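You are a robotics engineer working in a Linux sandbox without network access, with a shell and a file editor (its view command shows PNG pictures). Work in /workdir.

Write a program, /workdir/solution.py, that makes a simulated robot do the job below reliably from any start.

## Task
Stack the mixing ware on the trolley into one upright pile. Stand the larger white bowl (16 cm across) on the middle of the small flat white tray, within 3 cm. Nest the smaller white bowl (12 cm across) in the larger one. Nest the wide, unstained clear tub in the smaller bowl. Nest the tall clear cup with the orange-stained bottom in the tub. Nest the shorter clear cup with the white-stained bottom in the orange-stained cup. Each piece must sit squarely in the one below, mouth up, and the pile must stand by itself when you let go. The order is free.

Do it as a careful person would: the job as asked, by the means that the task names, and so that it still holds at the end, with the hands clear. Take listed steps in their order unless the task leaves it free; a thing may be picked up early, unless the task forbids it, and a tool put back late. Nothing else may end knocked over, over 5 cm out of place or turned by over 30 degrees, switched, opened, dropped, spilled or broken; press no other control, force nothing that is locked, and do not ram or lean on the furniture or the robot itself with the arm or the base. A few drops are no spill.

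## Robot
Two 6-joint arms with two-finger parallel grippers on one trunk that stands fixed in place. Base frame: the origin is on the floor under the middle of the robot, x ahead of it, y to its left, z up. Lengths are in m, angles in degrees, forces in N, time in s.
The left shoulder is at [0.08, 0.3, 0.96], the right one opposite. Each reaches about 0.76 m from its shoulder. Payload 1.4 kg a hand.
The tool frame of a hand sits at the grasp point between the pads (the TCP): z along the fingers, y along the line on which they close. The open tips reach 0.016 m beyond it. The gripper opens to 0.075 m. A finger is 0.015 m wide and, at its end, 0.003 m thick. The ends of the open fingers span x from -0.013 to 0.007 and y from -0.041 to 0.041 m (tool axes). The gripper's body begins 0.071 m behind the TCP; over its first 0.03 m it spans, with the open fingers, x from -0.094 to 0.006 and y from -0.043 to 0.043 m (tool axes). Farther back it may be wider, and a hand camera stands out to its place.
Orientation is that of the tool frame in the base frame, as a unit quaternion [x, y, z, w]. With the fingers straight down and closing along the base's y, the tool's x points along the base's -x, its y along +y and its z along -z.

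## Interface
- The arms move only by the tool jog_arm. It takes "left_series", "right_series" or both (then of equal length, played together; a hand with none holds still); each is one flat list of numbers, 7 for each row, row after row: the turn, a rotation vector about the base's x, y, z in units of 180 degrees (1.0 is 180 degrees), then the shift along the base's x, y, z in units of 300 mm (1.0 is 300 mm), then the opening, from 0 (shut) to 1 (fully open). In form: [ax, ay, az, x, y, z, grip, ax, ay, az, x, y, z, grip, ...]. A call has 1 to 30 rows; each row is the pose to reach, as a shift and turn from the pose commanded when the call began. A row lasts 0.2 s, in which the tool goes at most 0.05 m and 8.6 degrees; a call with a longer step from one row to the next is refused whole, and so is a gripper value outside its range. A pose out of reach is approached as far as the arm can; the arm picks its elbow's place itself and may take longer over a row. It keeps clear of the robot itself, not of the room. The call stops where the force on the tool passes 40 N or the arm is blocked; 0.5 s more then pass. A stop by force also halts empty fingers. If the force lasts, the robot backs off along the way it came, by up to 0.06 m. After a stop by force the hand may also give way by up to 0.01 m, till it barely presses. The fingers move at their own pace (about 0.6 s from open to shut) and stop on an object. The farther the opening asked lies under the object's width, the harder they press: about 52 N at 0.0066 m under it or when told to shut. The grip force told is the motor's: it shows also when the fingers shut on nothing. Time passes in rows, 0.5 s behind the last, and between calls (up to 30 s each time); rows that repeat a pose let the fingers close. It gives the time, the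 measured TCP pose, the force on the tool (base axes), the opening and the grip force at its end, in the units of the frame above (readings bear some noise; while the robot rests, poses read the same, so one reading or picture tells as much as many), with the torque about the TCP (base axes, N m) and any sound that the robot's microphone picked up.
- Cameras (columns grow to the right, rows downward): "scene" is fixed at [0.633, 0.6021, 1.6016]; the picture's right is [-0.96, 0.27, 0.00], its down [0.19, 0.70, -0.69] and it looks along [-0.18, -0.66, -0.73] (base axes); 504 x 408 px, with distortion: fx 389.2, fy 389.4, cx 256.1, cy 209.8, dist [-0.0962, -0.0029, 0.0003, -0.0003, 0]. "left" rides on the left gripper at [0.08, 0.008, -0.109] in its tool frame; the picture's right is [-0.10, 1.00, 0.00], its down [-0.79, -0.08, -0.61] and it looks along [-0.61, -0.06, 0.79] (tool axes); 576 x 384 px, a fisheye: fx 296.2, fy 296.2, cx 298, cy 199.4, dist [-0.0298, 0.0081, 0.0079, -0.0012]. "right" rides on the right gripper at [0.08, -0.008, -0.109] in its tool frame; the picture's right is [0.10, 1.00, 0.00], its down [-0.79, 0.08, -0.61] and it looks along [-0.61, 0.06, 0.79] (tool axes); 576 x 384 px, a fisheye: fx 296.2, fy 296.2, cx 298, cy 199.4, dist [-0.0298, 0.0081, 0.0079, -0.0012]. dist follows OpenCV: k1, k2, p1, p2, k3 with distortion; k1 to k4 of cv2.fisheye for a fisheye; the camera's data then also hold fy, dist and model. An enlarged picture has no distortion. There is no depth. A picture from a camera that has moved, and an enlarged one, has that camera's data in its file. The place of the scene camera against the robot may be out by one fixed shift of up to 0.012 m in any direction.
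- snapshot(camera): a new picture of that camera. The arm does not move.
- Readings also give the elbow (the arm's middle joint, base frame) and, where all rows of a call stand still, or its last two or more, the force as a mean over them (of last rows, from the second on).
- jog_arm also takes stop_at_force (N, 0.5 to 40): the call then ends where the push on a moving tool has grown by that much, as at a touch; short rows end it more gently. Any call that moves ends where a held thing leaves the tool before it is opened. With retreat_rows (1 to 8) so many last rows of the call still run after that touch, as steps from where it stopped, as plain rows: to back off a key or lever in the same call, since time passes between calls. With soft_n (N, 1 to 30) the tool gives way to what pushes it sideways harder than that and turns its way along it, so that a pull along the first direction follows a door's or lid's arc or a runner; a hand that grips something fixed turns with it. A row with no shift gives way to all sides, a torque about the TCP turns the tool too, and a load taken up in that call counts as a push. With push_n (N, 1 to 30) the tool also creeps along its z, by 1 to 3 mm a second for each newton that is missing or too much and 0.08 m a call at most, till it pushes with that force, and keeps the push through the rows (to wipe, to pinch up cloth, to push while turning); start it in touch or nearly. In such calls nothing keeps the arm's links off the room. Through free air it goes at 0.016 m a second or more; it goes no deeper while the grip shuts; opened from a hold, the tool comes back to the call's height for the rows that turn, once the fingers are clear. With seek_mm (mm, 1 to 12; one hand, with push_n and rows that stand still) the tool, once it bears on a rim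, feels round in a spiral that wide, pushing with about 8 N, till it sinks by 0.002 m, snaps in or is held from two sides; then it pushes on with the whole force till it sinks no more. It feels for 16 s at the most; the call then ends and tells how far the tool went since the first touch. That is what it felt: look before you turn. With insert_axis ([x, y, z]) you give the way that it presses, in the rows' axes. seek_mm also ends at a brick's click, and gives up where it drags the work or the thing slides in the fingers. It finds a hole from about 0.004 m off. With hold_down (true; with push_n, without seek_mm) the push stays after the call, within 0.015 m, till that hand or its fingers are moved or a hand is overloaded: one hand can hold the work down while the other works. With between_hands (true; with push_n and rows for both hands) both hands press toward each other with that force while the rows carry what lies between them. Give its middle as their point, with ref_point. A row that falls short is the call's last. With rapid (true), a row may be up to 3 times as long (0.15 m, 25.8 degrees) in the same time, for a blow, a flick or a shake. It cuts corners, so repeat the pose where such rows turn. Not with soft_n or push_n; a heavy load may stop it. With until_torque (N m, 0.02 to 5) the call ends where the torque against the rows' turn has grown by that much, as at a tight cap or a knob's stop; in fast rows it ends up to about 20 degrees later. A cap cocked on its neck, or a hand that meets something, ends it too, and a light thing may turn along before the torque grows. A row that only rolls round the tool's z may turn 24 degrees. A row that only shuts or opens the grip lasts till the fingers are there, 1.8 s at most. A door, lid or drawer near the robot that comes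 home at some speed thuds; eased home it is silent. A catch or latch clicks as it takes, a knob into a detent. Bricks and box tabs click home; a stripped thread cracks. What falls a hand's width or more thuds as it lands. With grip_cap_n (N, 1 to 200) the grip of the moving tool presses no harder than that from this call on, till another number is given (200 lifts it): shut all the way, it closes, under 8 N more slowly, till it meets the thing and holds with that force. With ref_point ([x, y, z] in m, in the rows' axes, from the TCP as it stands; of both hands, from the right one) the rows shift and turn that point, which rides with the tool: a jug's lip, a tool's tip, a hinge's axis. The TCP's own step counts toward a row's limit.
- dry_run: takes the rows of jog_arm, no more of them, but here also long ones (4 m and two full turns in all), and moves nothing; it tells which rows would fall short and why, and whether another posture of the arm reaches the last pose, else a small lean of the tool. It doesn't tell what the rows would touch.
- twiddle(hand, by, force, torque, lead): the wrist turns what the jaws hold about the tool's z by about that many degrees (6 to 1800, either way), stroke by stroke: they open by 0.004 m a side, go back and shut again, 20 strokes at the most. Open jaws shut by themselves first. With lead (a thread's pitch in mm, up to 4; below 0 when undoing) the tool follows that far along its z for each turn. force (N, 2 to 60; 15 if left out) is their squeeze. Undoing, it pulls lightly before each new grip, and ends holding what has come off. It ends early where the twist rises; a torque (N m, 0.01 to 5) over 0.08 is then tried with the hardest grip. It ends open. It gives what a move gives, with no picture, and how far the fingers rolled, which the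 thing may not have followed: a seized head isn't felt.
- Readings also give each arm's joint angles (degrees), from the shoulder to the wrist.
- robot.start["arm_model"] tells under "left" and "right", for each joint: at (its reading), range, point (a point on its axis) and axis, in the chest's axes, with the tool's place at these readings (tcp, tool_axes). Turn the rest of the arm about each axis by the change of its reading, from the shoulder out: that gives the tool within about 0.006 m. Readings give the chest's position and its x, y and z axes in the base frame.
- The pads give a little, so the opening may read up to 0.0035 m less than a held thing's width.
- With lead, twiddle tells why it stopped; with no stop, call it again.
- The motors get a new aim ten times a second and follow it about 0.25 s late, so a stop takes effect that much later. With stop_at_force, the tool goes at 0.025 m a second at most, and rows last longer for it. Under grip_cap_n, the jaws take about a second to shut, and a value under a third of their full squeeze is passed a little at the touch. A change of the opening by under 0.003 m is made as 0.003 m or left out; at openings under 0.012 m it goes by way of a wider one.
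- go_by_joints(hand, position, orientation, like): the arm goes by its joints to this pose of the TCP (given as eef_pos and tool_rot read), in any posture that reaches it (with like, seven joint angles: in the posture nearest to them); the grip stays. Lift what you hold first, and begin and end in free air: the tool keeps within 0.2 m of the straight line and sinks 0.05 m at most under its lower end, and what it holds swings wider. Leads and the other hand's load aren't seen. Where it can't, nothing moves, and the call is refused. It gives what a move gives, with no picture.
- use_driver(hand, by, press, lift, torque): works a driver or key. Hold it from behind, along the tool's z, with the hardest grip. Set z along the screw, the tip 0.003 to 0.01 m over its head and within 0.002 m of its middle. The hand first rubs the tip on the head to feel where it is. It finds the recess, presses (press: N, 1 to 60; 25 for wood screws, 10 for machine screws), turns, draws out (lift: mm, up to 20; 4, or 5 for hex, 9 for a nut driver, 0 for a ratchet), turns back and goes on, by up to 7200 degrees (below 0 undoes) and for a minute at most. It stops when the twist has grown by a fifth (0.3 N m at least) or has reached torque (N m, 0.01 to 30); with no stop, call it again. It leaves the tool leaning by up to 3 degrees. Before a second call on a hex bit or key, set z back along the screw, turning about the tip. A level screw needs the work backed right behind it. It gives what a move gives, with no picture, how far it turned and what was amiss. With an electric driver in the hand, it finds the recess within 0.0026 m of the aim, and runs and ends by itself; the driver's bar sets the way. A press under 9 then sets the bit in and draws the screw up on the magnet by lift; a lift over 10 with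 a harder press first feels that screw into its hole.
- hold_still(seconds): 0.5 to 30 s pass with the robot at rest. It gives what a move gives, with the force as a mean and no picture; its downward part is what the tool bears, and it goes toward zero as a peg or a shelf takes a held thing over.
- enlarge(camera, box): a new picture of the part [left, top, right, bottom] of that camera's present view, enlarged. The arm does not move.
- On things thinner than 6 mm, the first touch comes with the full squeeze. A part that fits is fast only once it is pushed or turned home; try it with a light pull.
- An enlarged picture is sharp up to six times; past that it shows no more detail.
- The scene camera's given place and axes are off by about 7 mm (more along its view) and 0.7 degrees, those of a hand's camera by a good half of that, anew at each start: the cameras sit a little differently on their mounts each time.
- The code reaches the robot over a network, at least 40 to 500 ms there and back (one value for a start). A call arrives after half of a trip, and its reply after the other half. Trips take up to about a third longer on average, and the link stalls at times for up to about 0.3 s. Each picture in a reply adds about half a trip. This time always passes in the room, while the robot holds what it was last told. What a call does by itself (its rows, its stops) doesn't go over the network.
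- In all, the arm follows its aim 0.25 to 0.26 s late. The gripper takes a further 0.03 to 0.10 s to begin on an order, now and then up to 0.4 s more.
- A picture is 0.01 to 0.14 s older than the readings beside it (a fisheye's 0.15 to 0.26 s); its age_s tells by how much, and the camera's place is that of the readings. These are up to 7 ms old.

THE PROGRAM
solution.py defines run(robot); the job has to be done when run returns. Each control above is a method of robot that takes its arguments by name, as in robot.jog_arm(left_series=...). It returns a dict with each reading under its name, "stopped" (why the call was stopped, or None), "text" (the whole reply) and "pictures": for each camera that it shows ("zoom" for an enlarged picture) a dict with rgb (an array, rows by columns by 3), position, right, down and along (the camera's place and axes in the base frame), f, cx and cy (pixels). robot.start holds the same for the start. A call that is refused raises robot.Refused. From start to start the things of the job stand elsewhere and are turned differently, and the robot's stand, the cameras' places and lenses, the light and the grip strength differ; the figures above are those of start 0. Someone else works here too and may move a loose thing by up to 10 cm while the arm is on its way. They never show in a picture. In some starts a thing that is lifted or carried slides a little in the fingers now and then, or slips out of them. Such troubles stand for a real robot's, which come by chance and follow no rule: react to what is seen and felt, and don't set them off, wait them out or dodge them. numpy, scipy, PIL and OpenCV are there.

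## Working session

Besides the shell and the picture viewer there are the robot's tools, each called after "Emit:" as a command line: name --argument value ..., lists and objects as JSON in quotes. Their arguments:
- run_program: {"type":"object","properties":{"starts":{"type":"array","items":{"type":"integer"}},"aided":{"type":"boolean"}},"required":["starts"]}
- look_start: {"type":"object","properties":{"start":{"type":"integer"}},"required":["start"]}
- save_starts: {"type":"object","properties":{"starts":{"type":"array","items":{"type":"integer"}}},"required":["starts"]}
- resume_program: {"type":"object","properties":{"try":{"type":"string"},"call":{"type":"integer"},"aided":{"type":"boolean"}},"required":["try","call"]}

Start 0 reads:
time: 0.0
left_eef_pos: [0.3074, 0.3023, 0.8855]
left_tool_rot: [0.0, 1.0, 0.003, 0.004]
left_contact_force: [0.2, 0.0, -0.1]
left_torque: [0.01, 0.03, -0.01]
left_grip_width: 0.075
left_gripper_force: 0.0
left_joint angles: [-0.2, 7.8, 0.0, 118.2, 53.5, 90.3, -0.2]
left_elbow: [0.116, 0.3, 1.2221]
right_eef_pos: [0.3988, -0.3006, 0.8852]
right_tool_rot: [0.0, 1.0, 0.004, 0.004]
right_contact_force: [-0.3, -0.8, 0.3]
right_torque: [-0.03, -0.03, 0.03]
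right_grip_width: 0.075
right_gripper_force: 0.1
right_joint angles: [-0.3, 26.7, 0.0, 93.2, 59.6, 89.6, -0.3]
right_elbow: [0.199, -0.301, 1.196]
chest position: [-0.0001, -0.0, 0.9601]
chest axes: [[1.0, 0.0, 0.0], [0.0, 1.0, 0.0], [0.0, 0.0, 1.0]]
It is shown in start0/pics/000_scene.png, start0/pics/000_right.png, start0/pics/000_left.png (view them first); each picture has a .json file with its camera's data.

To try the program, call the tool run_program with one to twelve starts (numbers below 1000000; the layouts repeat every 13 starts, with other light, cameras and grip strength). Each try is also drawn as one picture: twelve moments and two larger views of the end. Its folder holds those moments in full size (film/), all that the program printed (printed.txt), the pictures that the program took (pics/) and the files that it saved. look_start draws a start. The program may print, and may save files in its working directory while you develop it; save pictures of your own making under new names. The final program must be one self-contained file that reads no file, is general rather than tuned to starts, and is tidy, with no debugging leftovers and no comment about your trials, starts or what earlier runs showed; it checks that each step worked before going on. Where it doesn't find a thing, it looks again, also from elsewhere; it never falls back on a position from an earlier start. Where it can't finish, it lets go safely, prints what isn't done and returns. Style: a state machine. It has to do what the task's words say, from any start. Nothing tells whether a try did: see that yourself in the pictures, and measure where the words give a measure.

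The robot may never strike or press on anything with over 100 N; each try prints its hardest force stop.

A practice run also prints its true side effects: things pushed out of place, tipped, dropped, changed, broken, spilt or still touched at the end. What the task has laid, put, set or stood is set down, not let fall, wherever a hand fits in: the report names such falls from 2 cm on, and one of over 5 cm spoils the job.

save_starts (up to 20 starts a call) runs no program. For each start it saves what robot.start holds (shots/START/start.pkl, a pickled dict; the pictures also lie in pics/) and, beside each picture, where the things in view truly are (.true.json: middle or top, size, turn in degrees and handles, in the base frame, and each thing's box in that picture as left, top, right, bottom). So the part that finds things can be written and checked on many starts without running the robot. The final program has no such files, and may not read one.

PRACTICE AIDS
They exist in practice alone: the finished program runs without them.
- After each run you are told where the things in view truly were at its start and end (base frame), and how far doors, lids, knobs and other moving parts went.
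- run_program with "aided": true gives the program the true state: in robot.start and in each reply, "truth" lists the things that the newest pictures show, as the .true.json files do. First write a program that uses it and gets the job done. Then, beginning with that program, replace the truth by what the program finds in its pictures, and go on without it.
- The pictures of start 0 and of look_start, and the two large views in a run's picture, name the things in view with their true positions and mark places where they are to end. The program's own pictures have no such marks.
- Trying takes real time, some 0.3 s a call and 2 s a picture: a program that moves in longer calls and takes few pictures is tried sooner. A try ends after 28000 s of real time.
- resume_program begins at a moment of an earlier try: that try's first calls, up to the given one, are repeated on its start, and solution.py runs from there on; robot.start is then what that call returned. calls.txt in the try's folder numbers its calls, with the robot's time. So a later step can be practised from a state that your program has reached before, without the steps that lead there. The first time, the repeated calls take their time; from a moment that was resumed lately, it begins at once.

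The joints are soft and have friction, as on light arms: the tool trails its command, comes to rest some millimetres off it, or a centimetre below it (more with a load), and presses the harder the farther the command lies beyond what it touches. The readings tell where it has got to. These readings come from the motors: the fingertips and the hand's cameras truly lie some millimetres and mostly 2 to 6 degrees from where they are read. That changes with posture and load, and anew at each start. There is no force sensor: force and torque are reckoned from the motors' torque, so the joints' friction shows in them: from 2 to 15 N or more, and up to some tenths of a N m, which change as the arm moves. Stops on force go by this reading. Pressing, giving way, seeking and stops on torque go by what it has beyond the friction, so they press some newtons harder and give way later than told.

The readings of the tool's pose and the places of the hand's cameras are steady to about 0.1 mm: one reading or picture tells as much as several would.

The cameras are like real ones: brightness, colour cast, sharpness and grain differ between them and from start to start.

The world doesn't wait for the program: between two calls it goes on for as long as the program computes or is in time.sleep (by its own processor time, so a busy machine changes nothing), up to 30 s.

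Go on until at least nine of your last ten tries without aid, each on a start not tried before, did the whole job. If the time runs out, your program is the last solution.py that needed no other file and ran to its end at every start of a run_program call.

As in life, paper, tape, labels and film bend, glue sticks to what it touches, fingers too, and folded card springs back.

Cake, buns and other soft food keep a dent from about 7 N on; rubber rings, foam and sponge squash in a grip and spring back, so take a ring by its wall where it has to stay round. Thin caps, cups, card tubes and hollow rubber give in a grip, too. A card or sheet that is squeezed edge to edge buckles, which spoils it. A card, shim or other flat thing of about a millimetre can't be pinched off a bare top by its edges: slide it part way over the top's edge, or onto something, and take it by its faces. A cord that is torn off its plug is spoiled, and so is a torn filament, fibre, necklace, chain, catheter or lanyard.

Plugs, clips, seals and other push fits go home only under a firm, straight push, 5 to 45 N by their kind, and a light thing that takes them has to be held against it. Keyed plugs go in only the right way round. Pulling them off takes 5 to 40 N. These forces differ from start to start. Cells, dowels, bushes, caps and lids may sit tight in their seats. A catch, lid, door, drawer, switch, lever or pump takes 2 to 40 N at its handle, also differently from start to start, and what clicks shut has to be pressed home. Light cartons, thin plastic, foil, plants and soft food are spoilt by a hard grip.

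```bash
cd /workdir; ls -laR . | head -50; cat start0/pics/*.json; nproc; python3 -V
```

```text
.:
total 16
drwxr-xr-x  4 agent agent 4096 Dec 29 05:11 .
drwxr-xr-x 22 root  root  4096 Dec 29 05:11 ..
drwxr-xr-x  2 agent agent 4096 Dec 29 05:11 pics
drwxr-xr-x  3 agent agent 4096 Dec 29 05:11 start0

./pics:
total 8
drwxr-xr-x 2 agent agent 4096 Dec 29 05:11 .
drwxr-xr-x 4 agent agent 4096 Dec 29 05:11 ..

./start0:
total 12
drwxr-xr-x 3 agent agent 4096 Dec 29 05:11 .
drwxr-xr-x 4 agent agent 4096 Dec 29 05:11 ..
drwxr-xr-x 2 agent agent 4096 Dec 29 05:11 pics

./start0/pics:
total 1040
drwxr-xr-x 2 agent agent   4096 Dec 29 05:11 .
drwxr-xr-x 3 agent agent   4096 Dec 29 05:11 ..
-rw-r--r-- 1 agent agent    276 Jan  1  1970 000_left.json
-rw-r--r-- 1 agent agent 361517 Jan  1  1970 000_left.png
-rw-r--r-- 1 agent agent    274 Jan  1  1970 000_right.json
-rw-r--r-- 1 agent agent 340613 Jan  1  1970 000_right.png
-rw-r--r-- 1 agent agent    277 Jan  1  1970 000_scene.json
-rw-r--r-- 1 agent agent 333919 Jan  1  1970 000_scene.png
{"position": [0.2262, 0.3095, 0.9946], "right": [0.0973, 0.9952, 0.0064], "down": [0.7819, -0.0803, 0.6183], "along": [0.6158, -0.0552, -0.7859], "f": 296.2, "cx": 298.0, "cy": 199.4, "fy": 296.2, "dist": [-0.0298, 0.0081, 0.0079, -0.0012], "model": "fisheye", "age_s": 0.232}{"position": [0.318, -0.3097, 0.9941], "right": [-0.098, 0.9952, 0.0061], "down": [0.7821, 0.0733, 0.6189], "along": [0.6155, 0.0654, -0.7855], "f": 296.2, "cx": 298.0, "cy": 199.4, "fy": 296.2, "dist": [-0.0298, 0.0081, 0.0079, -0.0012], "model": "fisheye", "age_s": 0.211}{"position": [0.633, 0.6021, 1.6016], "right": [-0.9636, 0.2673, 0.0], "down": [0.1944, 0.7006, -0.6865], "along": [-0.1835, -0.6615, -0.7271], "f": 389.2, "cx": 256.1, "cy": 209.8, "fy": 389.4, "dist": [-0.0962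, -0.0029, 0.0003, -0.0003, 0], "model": "radial", "age_s": 0.067}2
Python 3.13.15
```

View /workdir/start0/pics/000_scene.png

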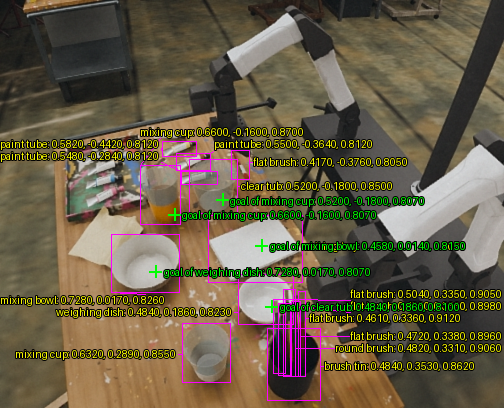

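View /workdir/start0/pics/000_right.png

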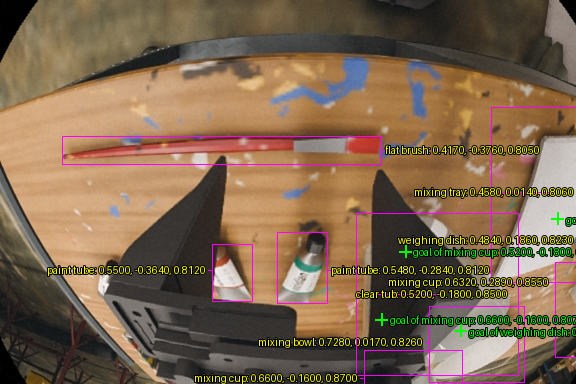

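View /workdir/start0/pics/000_left.png

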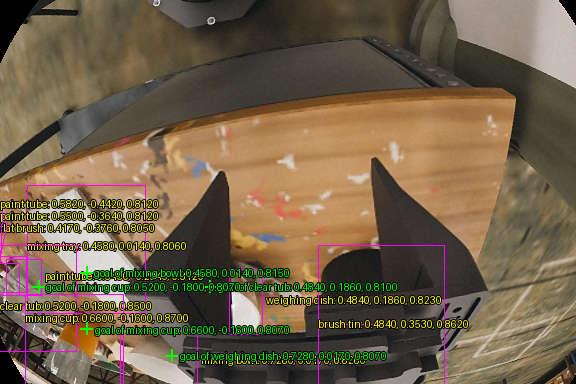

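Emit:
save_starts --starts '[0,1,2,3,4,5,6,7,8,9,10,11,12,13,14,15,16,17,18,19]'

```text
shots/0: start.pkl, pics/000_scene.true.json, pics/000_right.true.json, pics/000_left.true.json
shots/1: start.pkl, pics/000_scene.true.json, pics/000_right.true.json, pics/000_left.true.json
shots/2: start.pkl, pics/000_scene.true.json, pics/000_right.true.json, pics/000_left.true.json
shots/3: start.pkl, pics/000_scene.true.json, pics/000_right.true.json, pics/000_left.true.json
shots/4: start.pkl, pics/000_scene.true.json, pics/000_right.true.json, pics/000_left.true.json
shots/5: start.pkl, pics/000_scene.true.json, pics/000_right.true.json, pics/000_left.true.json
shots/6: start.pkl, pics/000_scene.true.json, pics/000_right.true.json, pics/000_left.true.json
shots/7: start.pkl, pics/000_scene.true.json, pics/000_right.true.json, pics/000_left.true.json
shots/8: start.pkl, pics/000_scene.true.json, pics/000_right.true.json, pics/000_left.true.json
shots/9: start.pkl, pics/000_scene.true.json, pics/000_right.true.json, pics/000_left.true.json
start 10: the simulator could not run this start; take another
shots/11: start.pkl, pics/000_scene.true.json, pics/000_right.true.json, pics/000_left.true.json
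shots/12: start.pkl, pics/000_scene.true.json, pics/000_right.true.json, pics/000_left.true.json
shots/13: start.pkl, pics/000_scene.true.json, pics/000_right.true.json, pics/000_left.true.json
shots/14: start.pkl, pics/000_scene.true.json, pics/000_right.true.json, pics/000_left.true.json
shots/15: start.pkl, pics/000_scene.true.json, pics/000_right.true.json, pics/000_left.true.json
shots/16: start.pkl, pics/000_scene.true.json, pics/000_right.true.json, pics/000_left.true.json
shots/17: start.pkl, pics/000_scene.true.json, pics/000_right.true.json, pics/000_left.true.json
shots/18: start.pkl, pics/000_scene.true.json, pics/000_right.true.json, pics/000_left.true.json
shots/19: start.pkl, pics/000_scene.true.json, pics/000_right.true.json, pics/000_left.true.json
```

```bash
cd /workdir; ls -R . | head -60; free -g; pip list 2>/dev/null
```

```text
.:
pics
shots
start0

./pics:

./shots:
0
1
11
12
13
14
15
16
17
18
19
2
3
4
5
6
7
8
9

./shots/0:
pics
start.pkl

./shots/0/pics:
000_left.json
000_left.png
000_left.true.json
000_right.json
000_right.png
000_right.true.json
000_scene.json
000_scene.png
000_scene.true.json

./shots/1:
pics
start.pkl

./shots/1/pics:
000_left.json
000_left.png
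000_left.true.json
000_right.json
000_right.png
000_right.true.json
000_scene.json
000_scene.png
000_scene.true.json

./shots/11:
pics
               total        used        free      shared  buff/cache   available
Mem:               3           0           3           0           0           3
Swap:              0           0           0
```

```bash
cd /workdir; cat shots/0/pics/000_scene.true.json; echo; python3 -c "
import pickle,numpy as np
d=pickle.load(open('shots/0/start.pkl','rb'))
for k,v in d.items():
    if k=='pictures':
        for c,p in v.items(): print(c,{a:(b if a!='rgb' else b.shape) for a,b in p.items()})
    else: print(k,repr(v))
import cv2,scipy;print(cv2.__version__,scipy.__version__,np.__version__)
"; python3 -c "import matplotlib"; python3 -c "import torch"; python3 -c "import sklearn"; which gcc g++
```

```text
{"time_s": 0.0, "things": [{"name": "mixing bowl", "centre": [0.728, 0.017, 0.826], "size": [0.16, 0.152, 0.051], "yaw": -8.0, "tilt": 0, "foot_top_z": [0.8, 0.851], "box": [111, 234, 179, 292]}, {"name": "mixing tray", "centre": [0.458, 0.014, 0.806], "size": [0.2, 0.14, 0.012], "yaw": -168.0, "tilt": 0, "foot_top_z": [0.8, 0.812], "box": [208, 215, 302, 282]}, {"name": "weighing dish", "centre": [0.484, 0.186, 0.823], "size": [0.12, 0.117, 0.046], "yaw": 174.0, "tilt": 0, "foot_top_z": [0.8, 0.846], "box": [238, 274, 293, 324]}, {"name": "clear tub", "centre": [0.52, -0.18, 0.85], "size": [0.13, 0.124, 0.101], "yaw": 90.0, "tilt": 0, "foot_top_z": [0.8, 0.901], "box": [189, 159, 237, 213]}, {"name": "mixing cup", "centre": [0.66, -0.16, 0.87], "size": [0.094, 0.089, 0.14], "yaw": 90.0, "tilt": 0, "foot_top_z": [0.8, 0.94], "box": [140, 165, 180, 224]}, {"name": "mixing cup", "centre": [0.632, 0.289, 0.855], "size": [0.086, 0.082, 0.11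], "yaw": 163.0, "tilt": 0, "foot_top_z": [0.8, 0.91], "box": [182, 323, 230, 382]}, {"name": "flat brush", "centre": [0.417, -0.376, 0.805], "size": [0.27, 0.013, 0.011], "yaw": 94.0, "tilt": 0, "foot_top_z": [0.8, 0.811], "box": [231, 150, 249, 179]}, {"name": "flat brush", "centre": [0.461, 0.336, 0.912], "size": [0.232, 0.011, 0.011], "yaw": -96.0, "tilt": 67, "foot_top_z": [0.803, 1.02], "box": [298, 291, 305, 376]}, {"name": "paint tube", "centre": [0.548, -0.284, 0.812], "size": [0.11, 0.036, 0.024], "yaw": 173.0, "tilt": 0, "foot_top_z": [0.8, 0.824], "box": [181, 171, 217, 184]}, {"name": "flat brush", "centre": [0.472, 0.338, 0.896], "size": [0.207, 0.011, 0.011], "yaw": -95.0, "tilt": 61, "foot_top_z": [0.802, 0.99], "box": [291, 301, 300, 376]}, {"name": "paint tube", "centre": [0.55, -0.364, 0.812], "size": [0.11, 0.036, 0.024], "yaw": -171.0, "tilt": 0, "foot_top_z": [0.8, 0.824], "box": [176, 153, 210, 170]}, {"name": "round brush", "centre": [0.482, 0.331, 0.906], "size": [0.232, 0.011, 0.011], "yaw": -94.0, "tilt": 60, "foot_top_z": [0.802, 1.009], "box": [283, 289, 295, 376]}, {"name": "brush tin", "centre": [0.484, 0.353, 0.862], "size": [0.09, 0.09, 0.125], "yaw": 90.0, "tilt": 0, "foot_top_z": [0.8, 0.925], "box": [267, 328, 320, 400]}, {"name": "flat brush", "centre": [0.493, 0.336, 0.898], "size": [0.21, 0.011, 0.011], "yaw": -93.0, "tilt": 62, "foot_top_z": [0.803, 0.993], "box": [278, 303, 290, 375]}, {"name": "flat brush", "centre": [0.504, 0.335, 0.905], "size": [0.222, 0.011, 0.011], "yaw": -92.0, "tilt": 64, "foot_top_z": [0.803, 1.007], "box": [273, 299, 285, 373]}, {"name": "paint tube", "centre": [0.582, -0.442, 0.812], "size": [0.11, 0.036, 0.024], "yaw": -173.0, "tilt": 0, "foot_top_z": [0.8, 0.824], "box": [162, 141, 196, 156]}]}
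stopped None
text 'time: 0.0\nleft_eef_pos: [0.3074, 0.3023, 0.8855]\nleft_tool_rot: [0.0, 1.0, 0.003, 0.004]\nleft_contact_force: [0.2, 0.0, -0.1]\nleft_torque: [0.01, 0.03, -0.01]\nleft_grip_width: 0.075\nleft_gripper_force: 0.0\nleft_joint angles: [-0.2, 7.8, 0.0, 118.2, 53.5, 90.3, -0.2]\nleft_elbow: [0.116, 0.3, 1.2221]\nright_eef_pos: [0.3988, -0.3006, 0.8852]\nright_tool_rot: [0.0, 1.0, 0.004, 0.004]\nright_contact_force: [-0.3, -0.8, 0.3]\nright_torque: [-0.03, -0.03, 0.03]\nright_grip_width: 0.075\nright_gripper_force: 0.1\nright_joint angles: [-0.3, 26.7, 0.0, 93.2, 59.6, 89.6, -0.3]\nright_elbow: [0.199, -0.301, 1.196]\nchest position: [-0.0001, -0.0, 0.9601]\nchest axes: [[1.0, 0.0, 0.0], [0.0, 1.0, 0.0], [0.0, 0.0, 1.0]]'
time 0.0
left_eef_pos [0.3074, 0.3023, 0.8855]
left_tool_rot [0.0, 1.0, 0.003, 0.004]
left_contact_force [0.2, 0.0, -0.1]
left_torque [0.01, 0.03, -0.01]
left_grip_width 0.075
left_gripper_force 0.0
left_joint angles [-0.2, 7.8, 0.0, 118.2, 53.5, 90.3, -0.2]
left_elbow [0.116, 0.3, 1.2221]
right_eef_pos [0.3988, -0.3006, 0.8852]
right_tool_rot [0.0, 1.0, 0.004, 0.004]
right_contact_force [-0.3, -0.8, 0.3]
right_torque [-0.03, -0.03, 0.03]
right_grip_width 0.075
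right_gripper_force 0.1
right_joint angles [-0.3, 26.7, 0.0, 93.2, 59.6, 89.6, -0.3]
right_elbow [0.199, -0.301, 1.196]
chest position [-0.0001, -0.0, 0.9601]
chest axes [[1.0, 0.0, 0.0], [0.0, 1.0, 0.0], [0.0, 0.0, 1.0]]
scene {'position': array([0.633 , 0.6021, 1.6016]), 'right': array([-0.9636,  0.2673,  0.    ]), 'down': array([ 0.1944,  0.7006, -0.6865]), 'along': array([-0.1835, -0.6615, -0.7271]), 'f': 389.2, 'cx': 256.1, 'cy': 209.8, 'fy': 389.4, 'dist': array([-0.0962, -0.0029,  0.0003, -0.0003,  0.    ]), 'model': 'radial', 'age_s': 0.067, 'rgb': (408, 504, 3)}
right {'position': array([ 0.318 , -0.3097,  0.9941]), 'right': array([-0.098 ,  0.9952,  0.0061]), 'down': array([0.7821, 0.0733, 0.6189]), 'along': array([ 0.6155,  0.0654, -0.7855]), 'f': 296.2, 'cx': 298.0, 'cy': 199.4, 'fy': 296.2, 'dist': array([-0.0298,  0.0081,  0.0079, -0.0012]), 'model': 'fisheye', 'age_s': 0.211, 'rgb': (384, 576, 3)}
left {'position': array([0.2262, 0.3095, 0.9946]), 'right': array([0.0973, 0.9952, 0.0064]), 'down': array([ 0.7819, -0.0803,  0.6183]), 'along': array([ 0.6158, -0.0552, -0.7859]), 'f': 296.2, 'cx': 298.0, 'cy': 199.4, 'fy': 296.2, 'dist': array([-0.0298,  0.0081,  0.0079, -0.0012]), 'model': 'fisheye', 'age_s': 0.232, 'rgb': (384, 576, 3)}
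arm_model {'left': {'at': [-0.25, 7.82, 0.0, 118.15, 53.55, 90.33, -0.25], 'range': [[-148.0, 173.0], [-88.0, 118.0], [0.0, 0.0], [2.0, 175.0], [-88.0, 88.0], [2.0, 178.0], [-118.0, 118.0]], 'point': [[0.06, 0.3, -0.0409], [0.08, 0.3001, 0.0], [0.08, 0.3001, 0.0], [0.1159, 0.3002, 0.2615], [0.3494, 0.3012, 0.1662], [0.3896, 0.3014, 0.0925], [0.3504, 0.3014, 0.0569]], 'axis': [[0.0, 0.0, -1.0], [-0.0043, 1.0, 0.0], [0.0, 0.0, 0.0], [-0.0043, 1.0, 0.0], [-0.0043, 1.0, 0.0], [1.0, 0.0043, 0.0083], [-0.0083, -0.0057, 1.0]], 'slides': [False, False, False, False, False, False, False], 'tcp': [0.3074, 0.3022, -0.0745], 'tool_axes': [[-1.0, 0.0, -0.0083], [0.0, 1.0, 0.0057], [0.0083, 0.0057, -1.0]]}, 'right': {'at': [-0.28, 26.7, 0.0, 93.2, 59.65, 89.6, -0.31], 'range': [[-148.0, 173.0], [-88.0, 118.0], [0.0, 0.0], [2.0, 175.0], [-88.0, 88.0], [2.0, 178.0], [-118.0, 118.0]], 'point': [[0.06, -0.3, -0.0409], [0.08, -0.3001, 0.0], [0.08, -0.3001, 0.0], [0.1986, -0.3006, 0.2359], [0.4409, -0.3018, 0.1657], [0.481, -0.302, 0.092], [0.4418, -0.3016, 0.0564]], 'axis': [[0.0, 0.0, 1.0], [0.0048, 1.0, 0.0], [0.0, 0.0, 0.0], [0.0048, 1.0, 0.0], [0.0048, 1.0, 0.0], [-1.0, 0.0048, -0.0079], [0.0079, 0.007, -0.9999]], 'slides': [False, False, False, False, False, False, False], 'tcp': [0.3988, -0.3007, -0.0749], 'tool_axes': [[-1.0, -0.0005, -0.0079], [-0.0005, 1.0, 0.007], [0.0079, 0.007, -0.9999]]}}
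4.12.0 1.16.1 2.3.5Traceback (most recent call last):
  File "<string>", line 1, in <module>
    import matplotlib
ModuleNotFoundError: No module named 'matplotlib'
Traceback (most recent call last):
  File "<string>", line 1, in <module>
    import torch
ModuleNotFoundError: No module named 'torch'
Traceback (most recent call last):
  File "<string>", line 1, in <module>
    import sklearn
ModuleNotFoundError: No module named 'sklearn'
which: no gcc in (/usr/local/sbin:/usr/local/bin:/usr/sbin:/usr/bin:/sbin:/bin)
which: no g++ in (/usr/local/sbin:/usr/local/bin:/usr/sbin:/usr/bin:/sbin:/bin)
```

```bash
cd /workdir; mkdir -p v; python3 -c "
import cv2,numpy as np
ids=[0,1,2,3,4,5,6,7,8,9,11,12]
ims=[cv2.imread(f'shots/{i}/pics/000_scene.png') for i in ids]
print([i.shape for i in ims])
for n in range(3):
    t=[cv2.putText(cv2.resize(ims[j],(882,714),interpolation=cv2.INTER_CUBIC),str(ids[j]),(10,30),0,1,(0,255,255),2) for j in range(4*n,4*n+4)]
    cv2.imwrite(f'v/m{n}.png',np.vstack([np.hstack(t[:2]),np.hstack(t[2:])]))
"
```

```text
[(408, 504, 3), (408, 504, 3), (408, 504, 3), (408, 504, 3), (408, 504, 3), (408, 504, 3), (408, 504, 3), (408, 504, 3), (408, 504, 3), (408, 504, 3), (408, 504, 3), (408, 504, 3)]
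```

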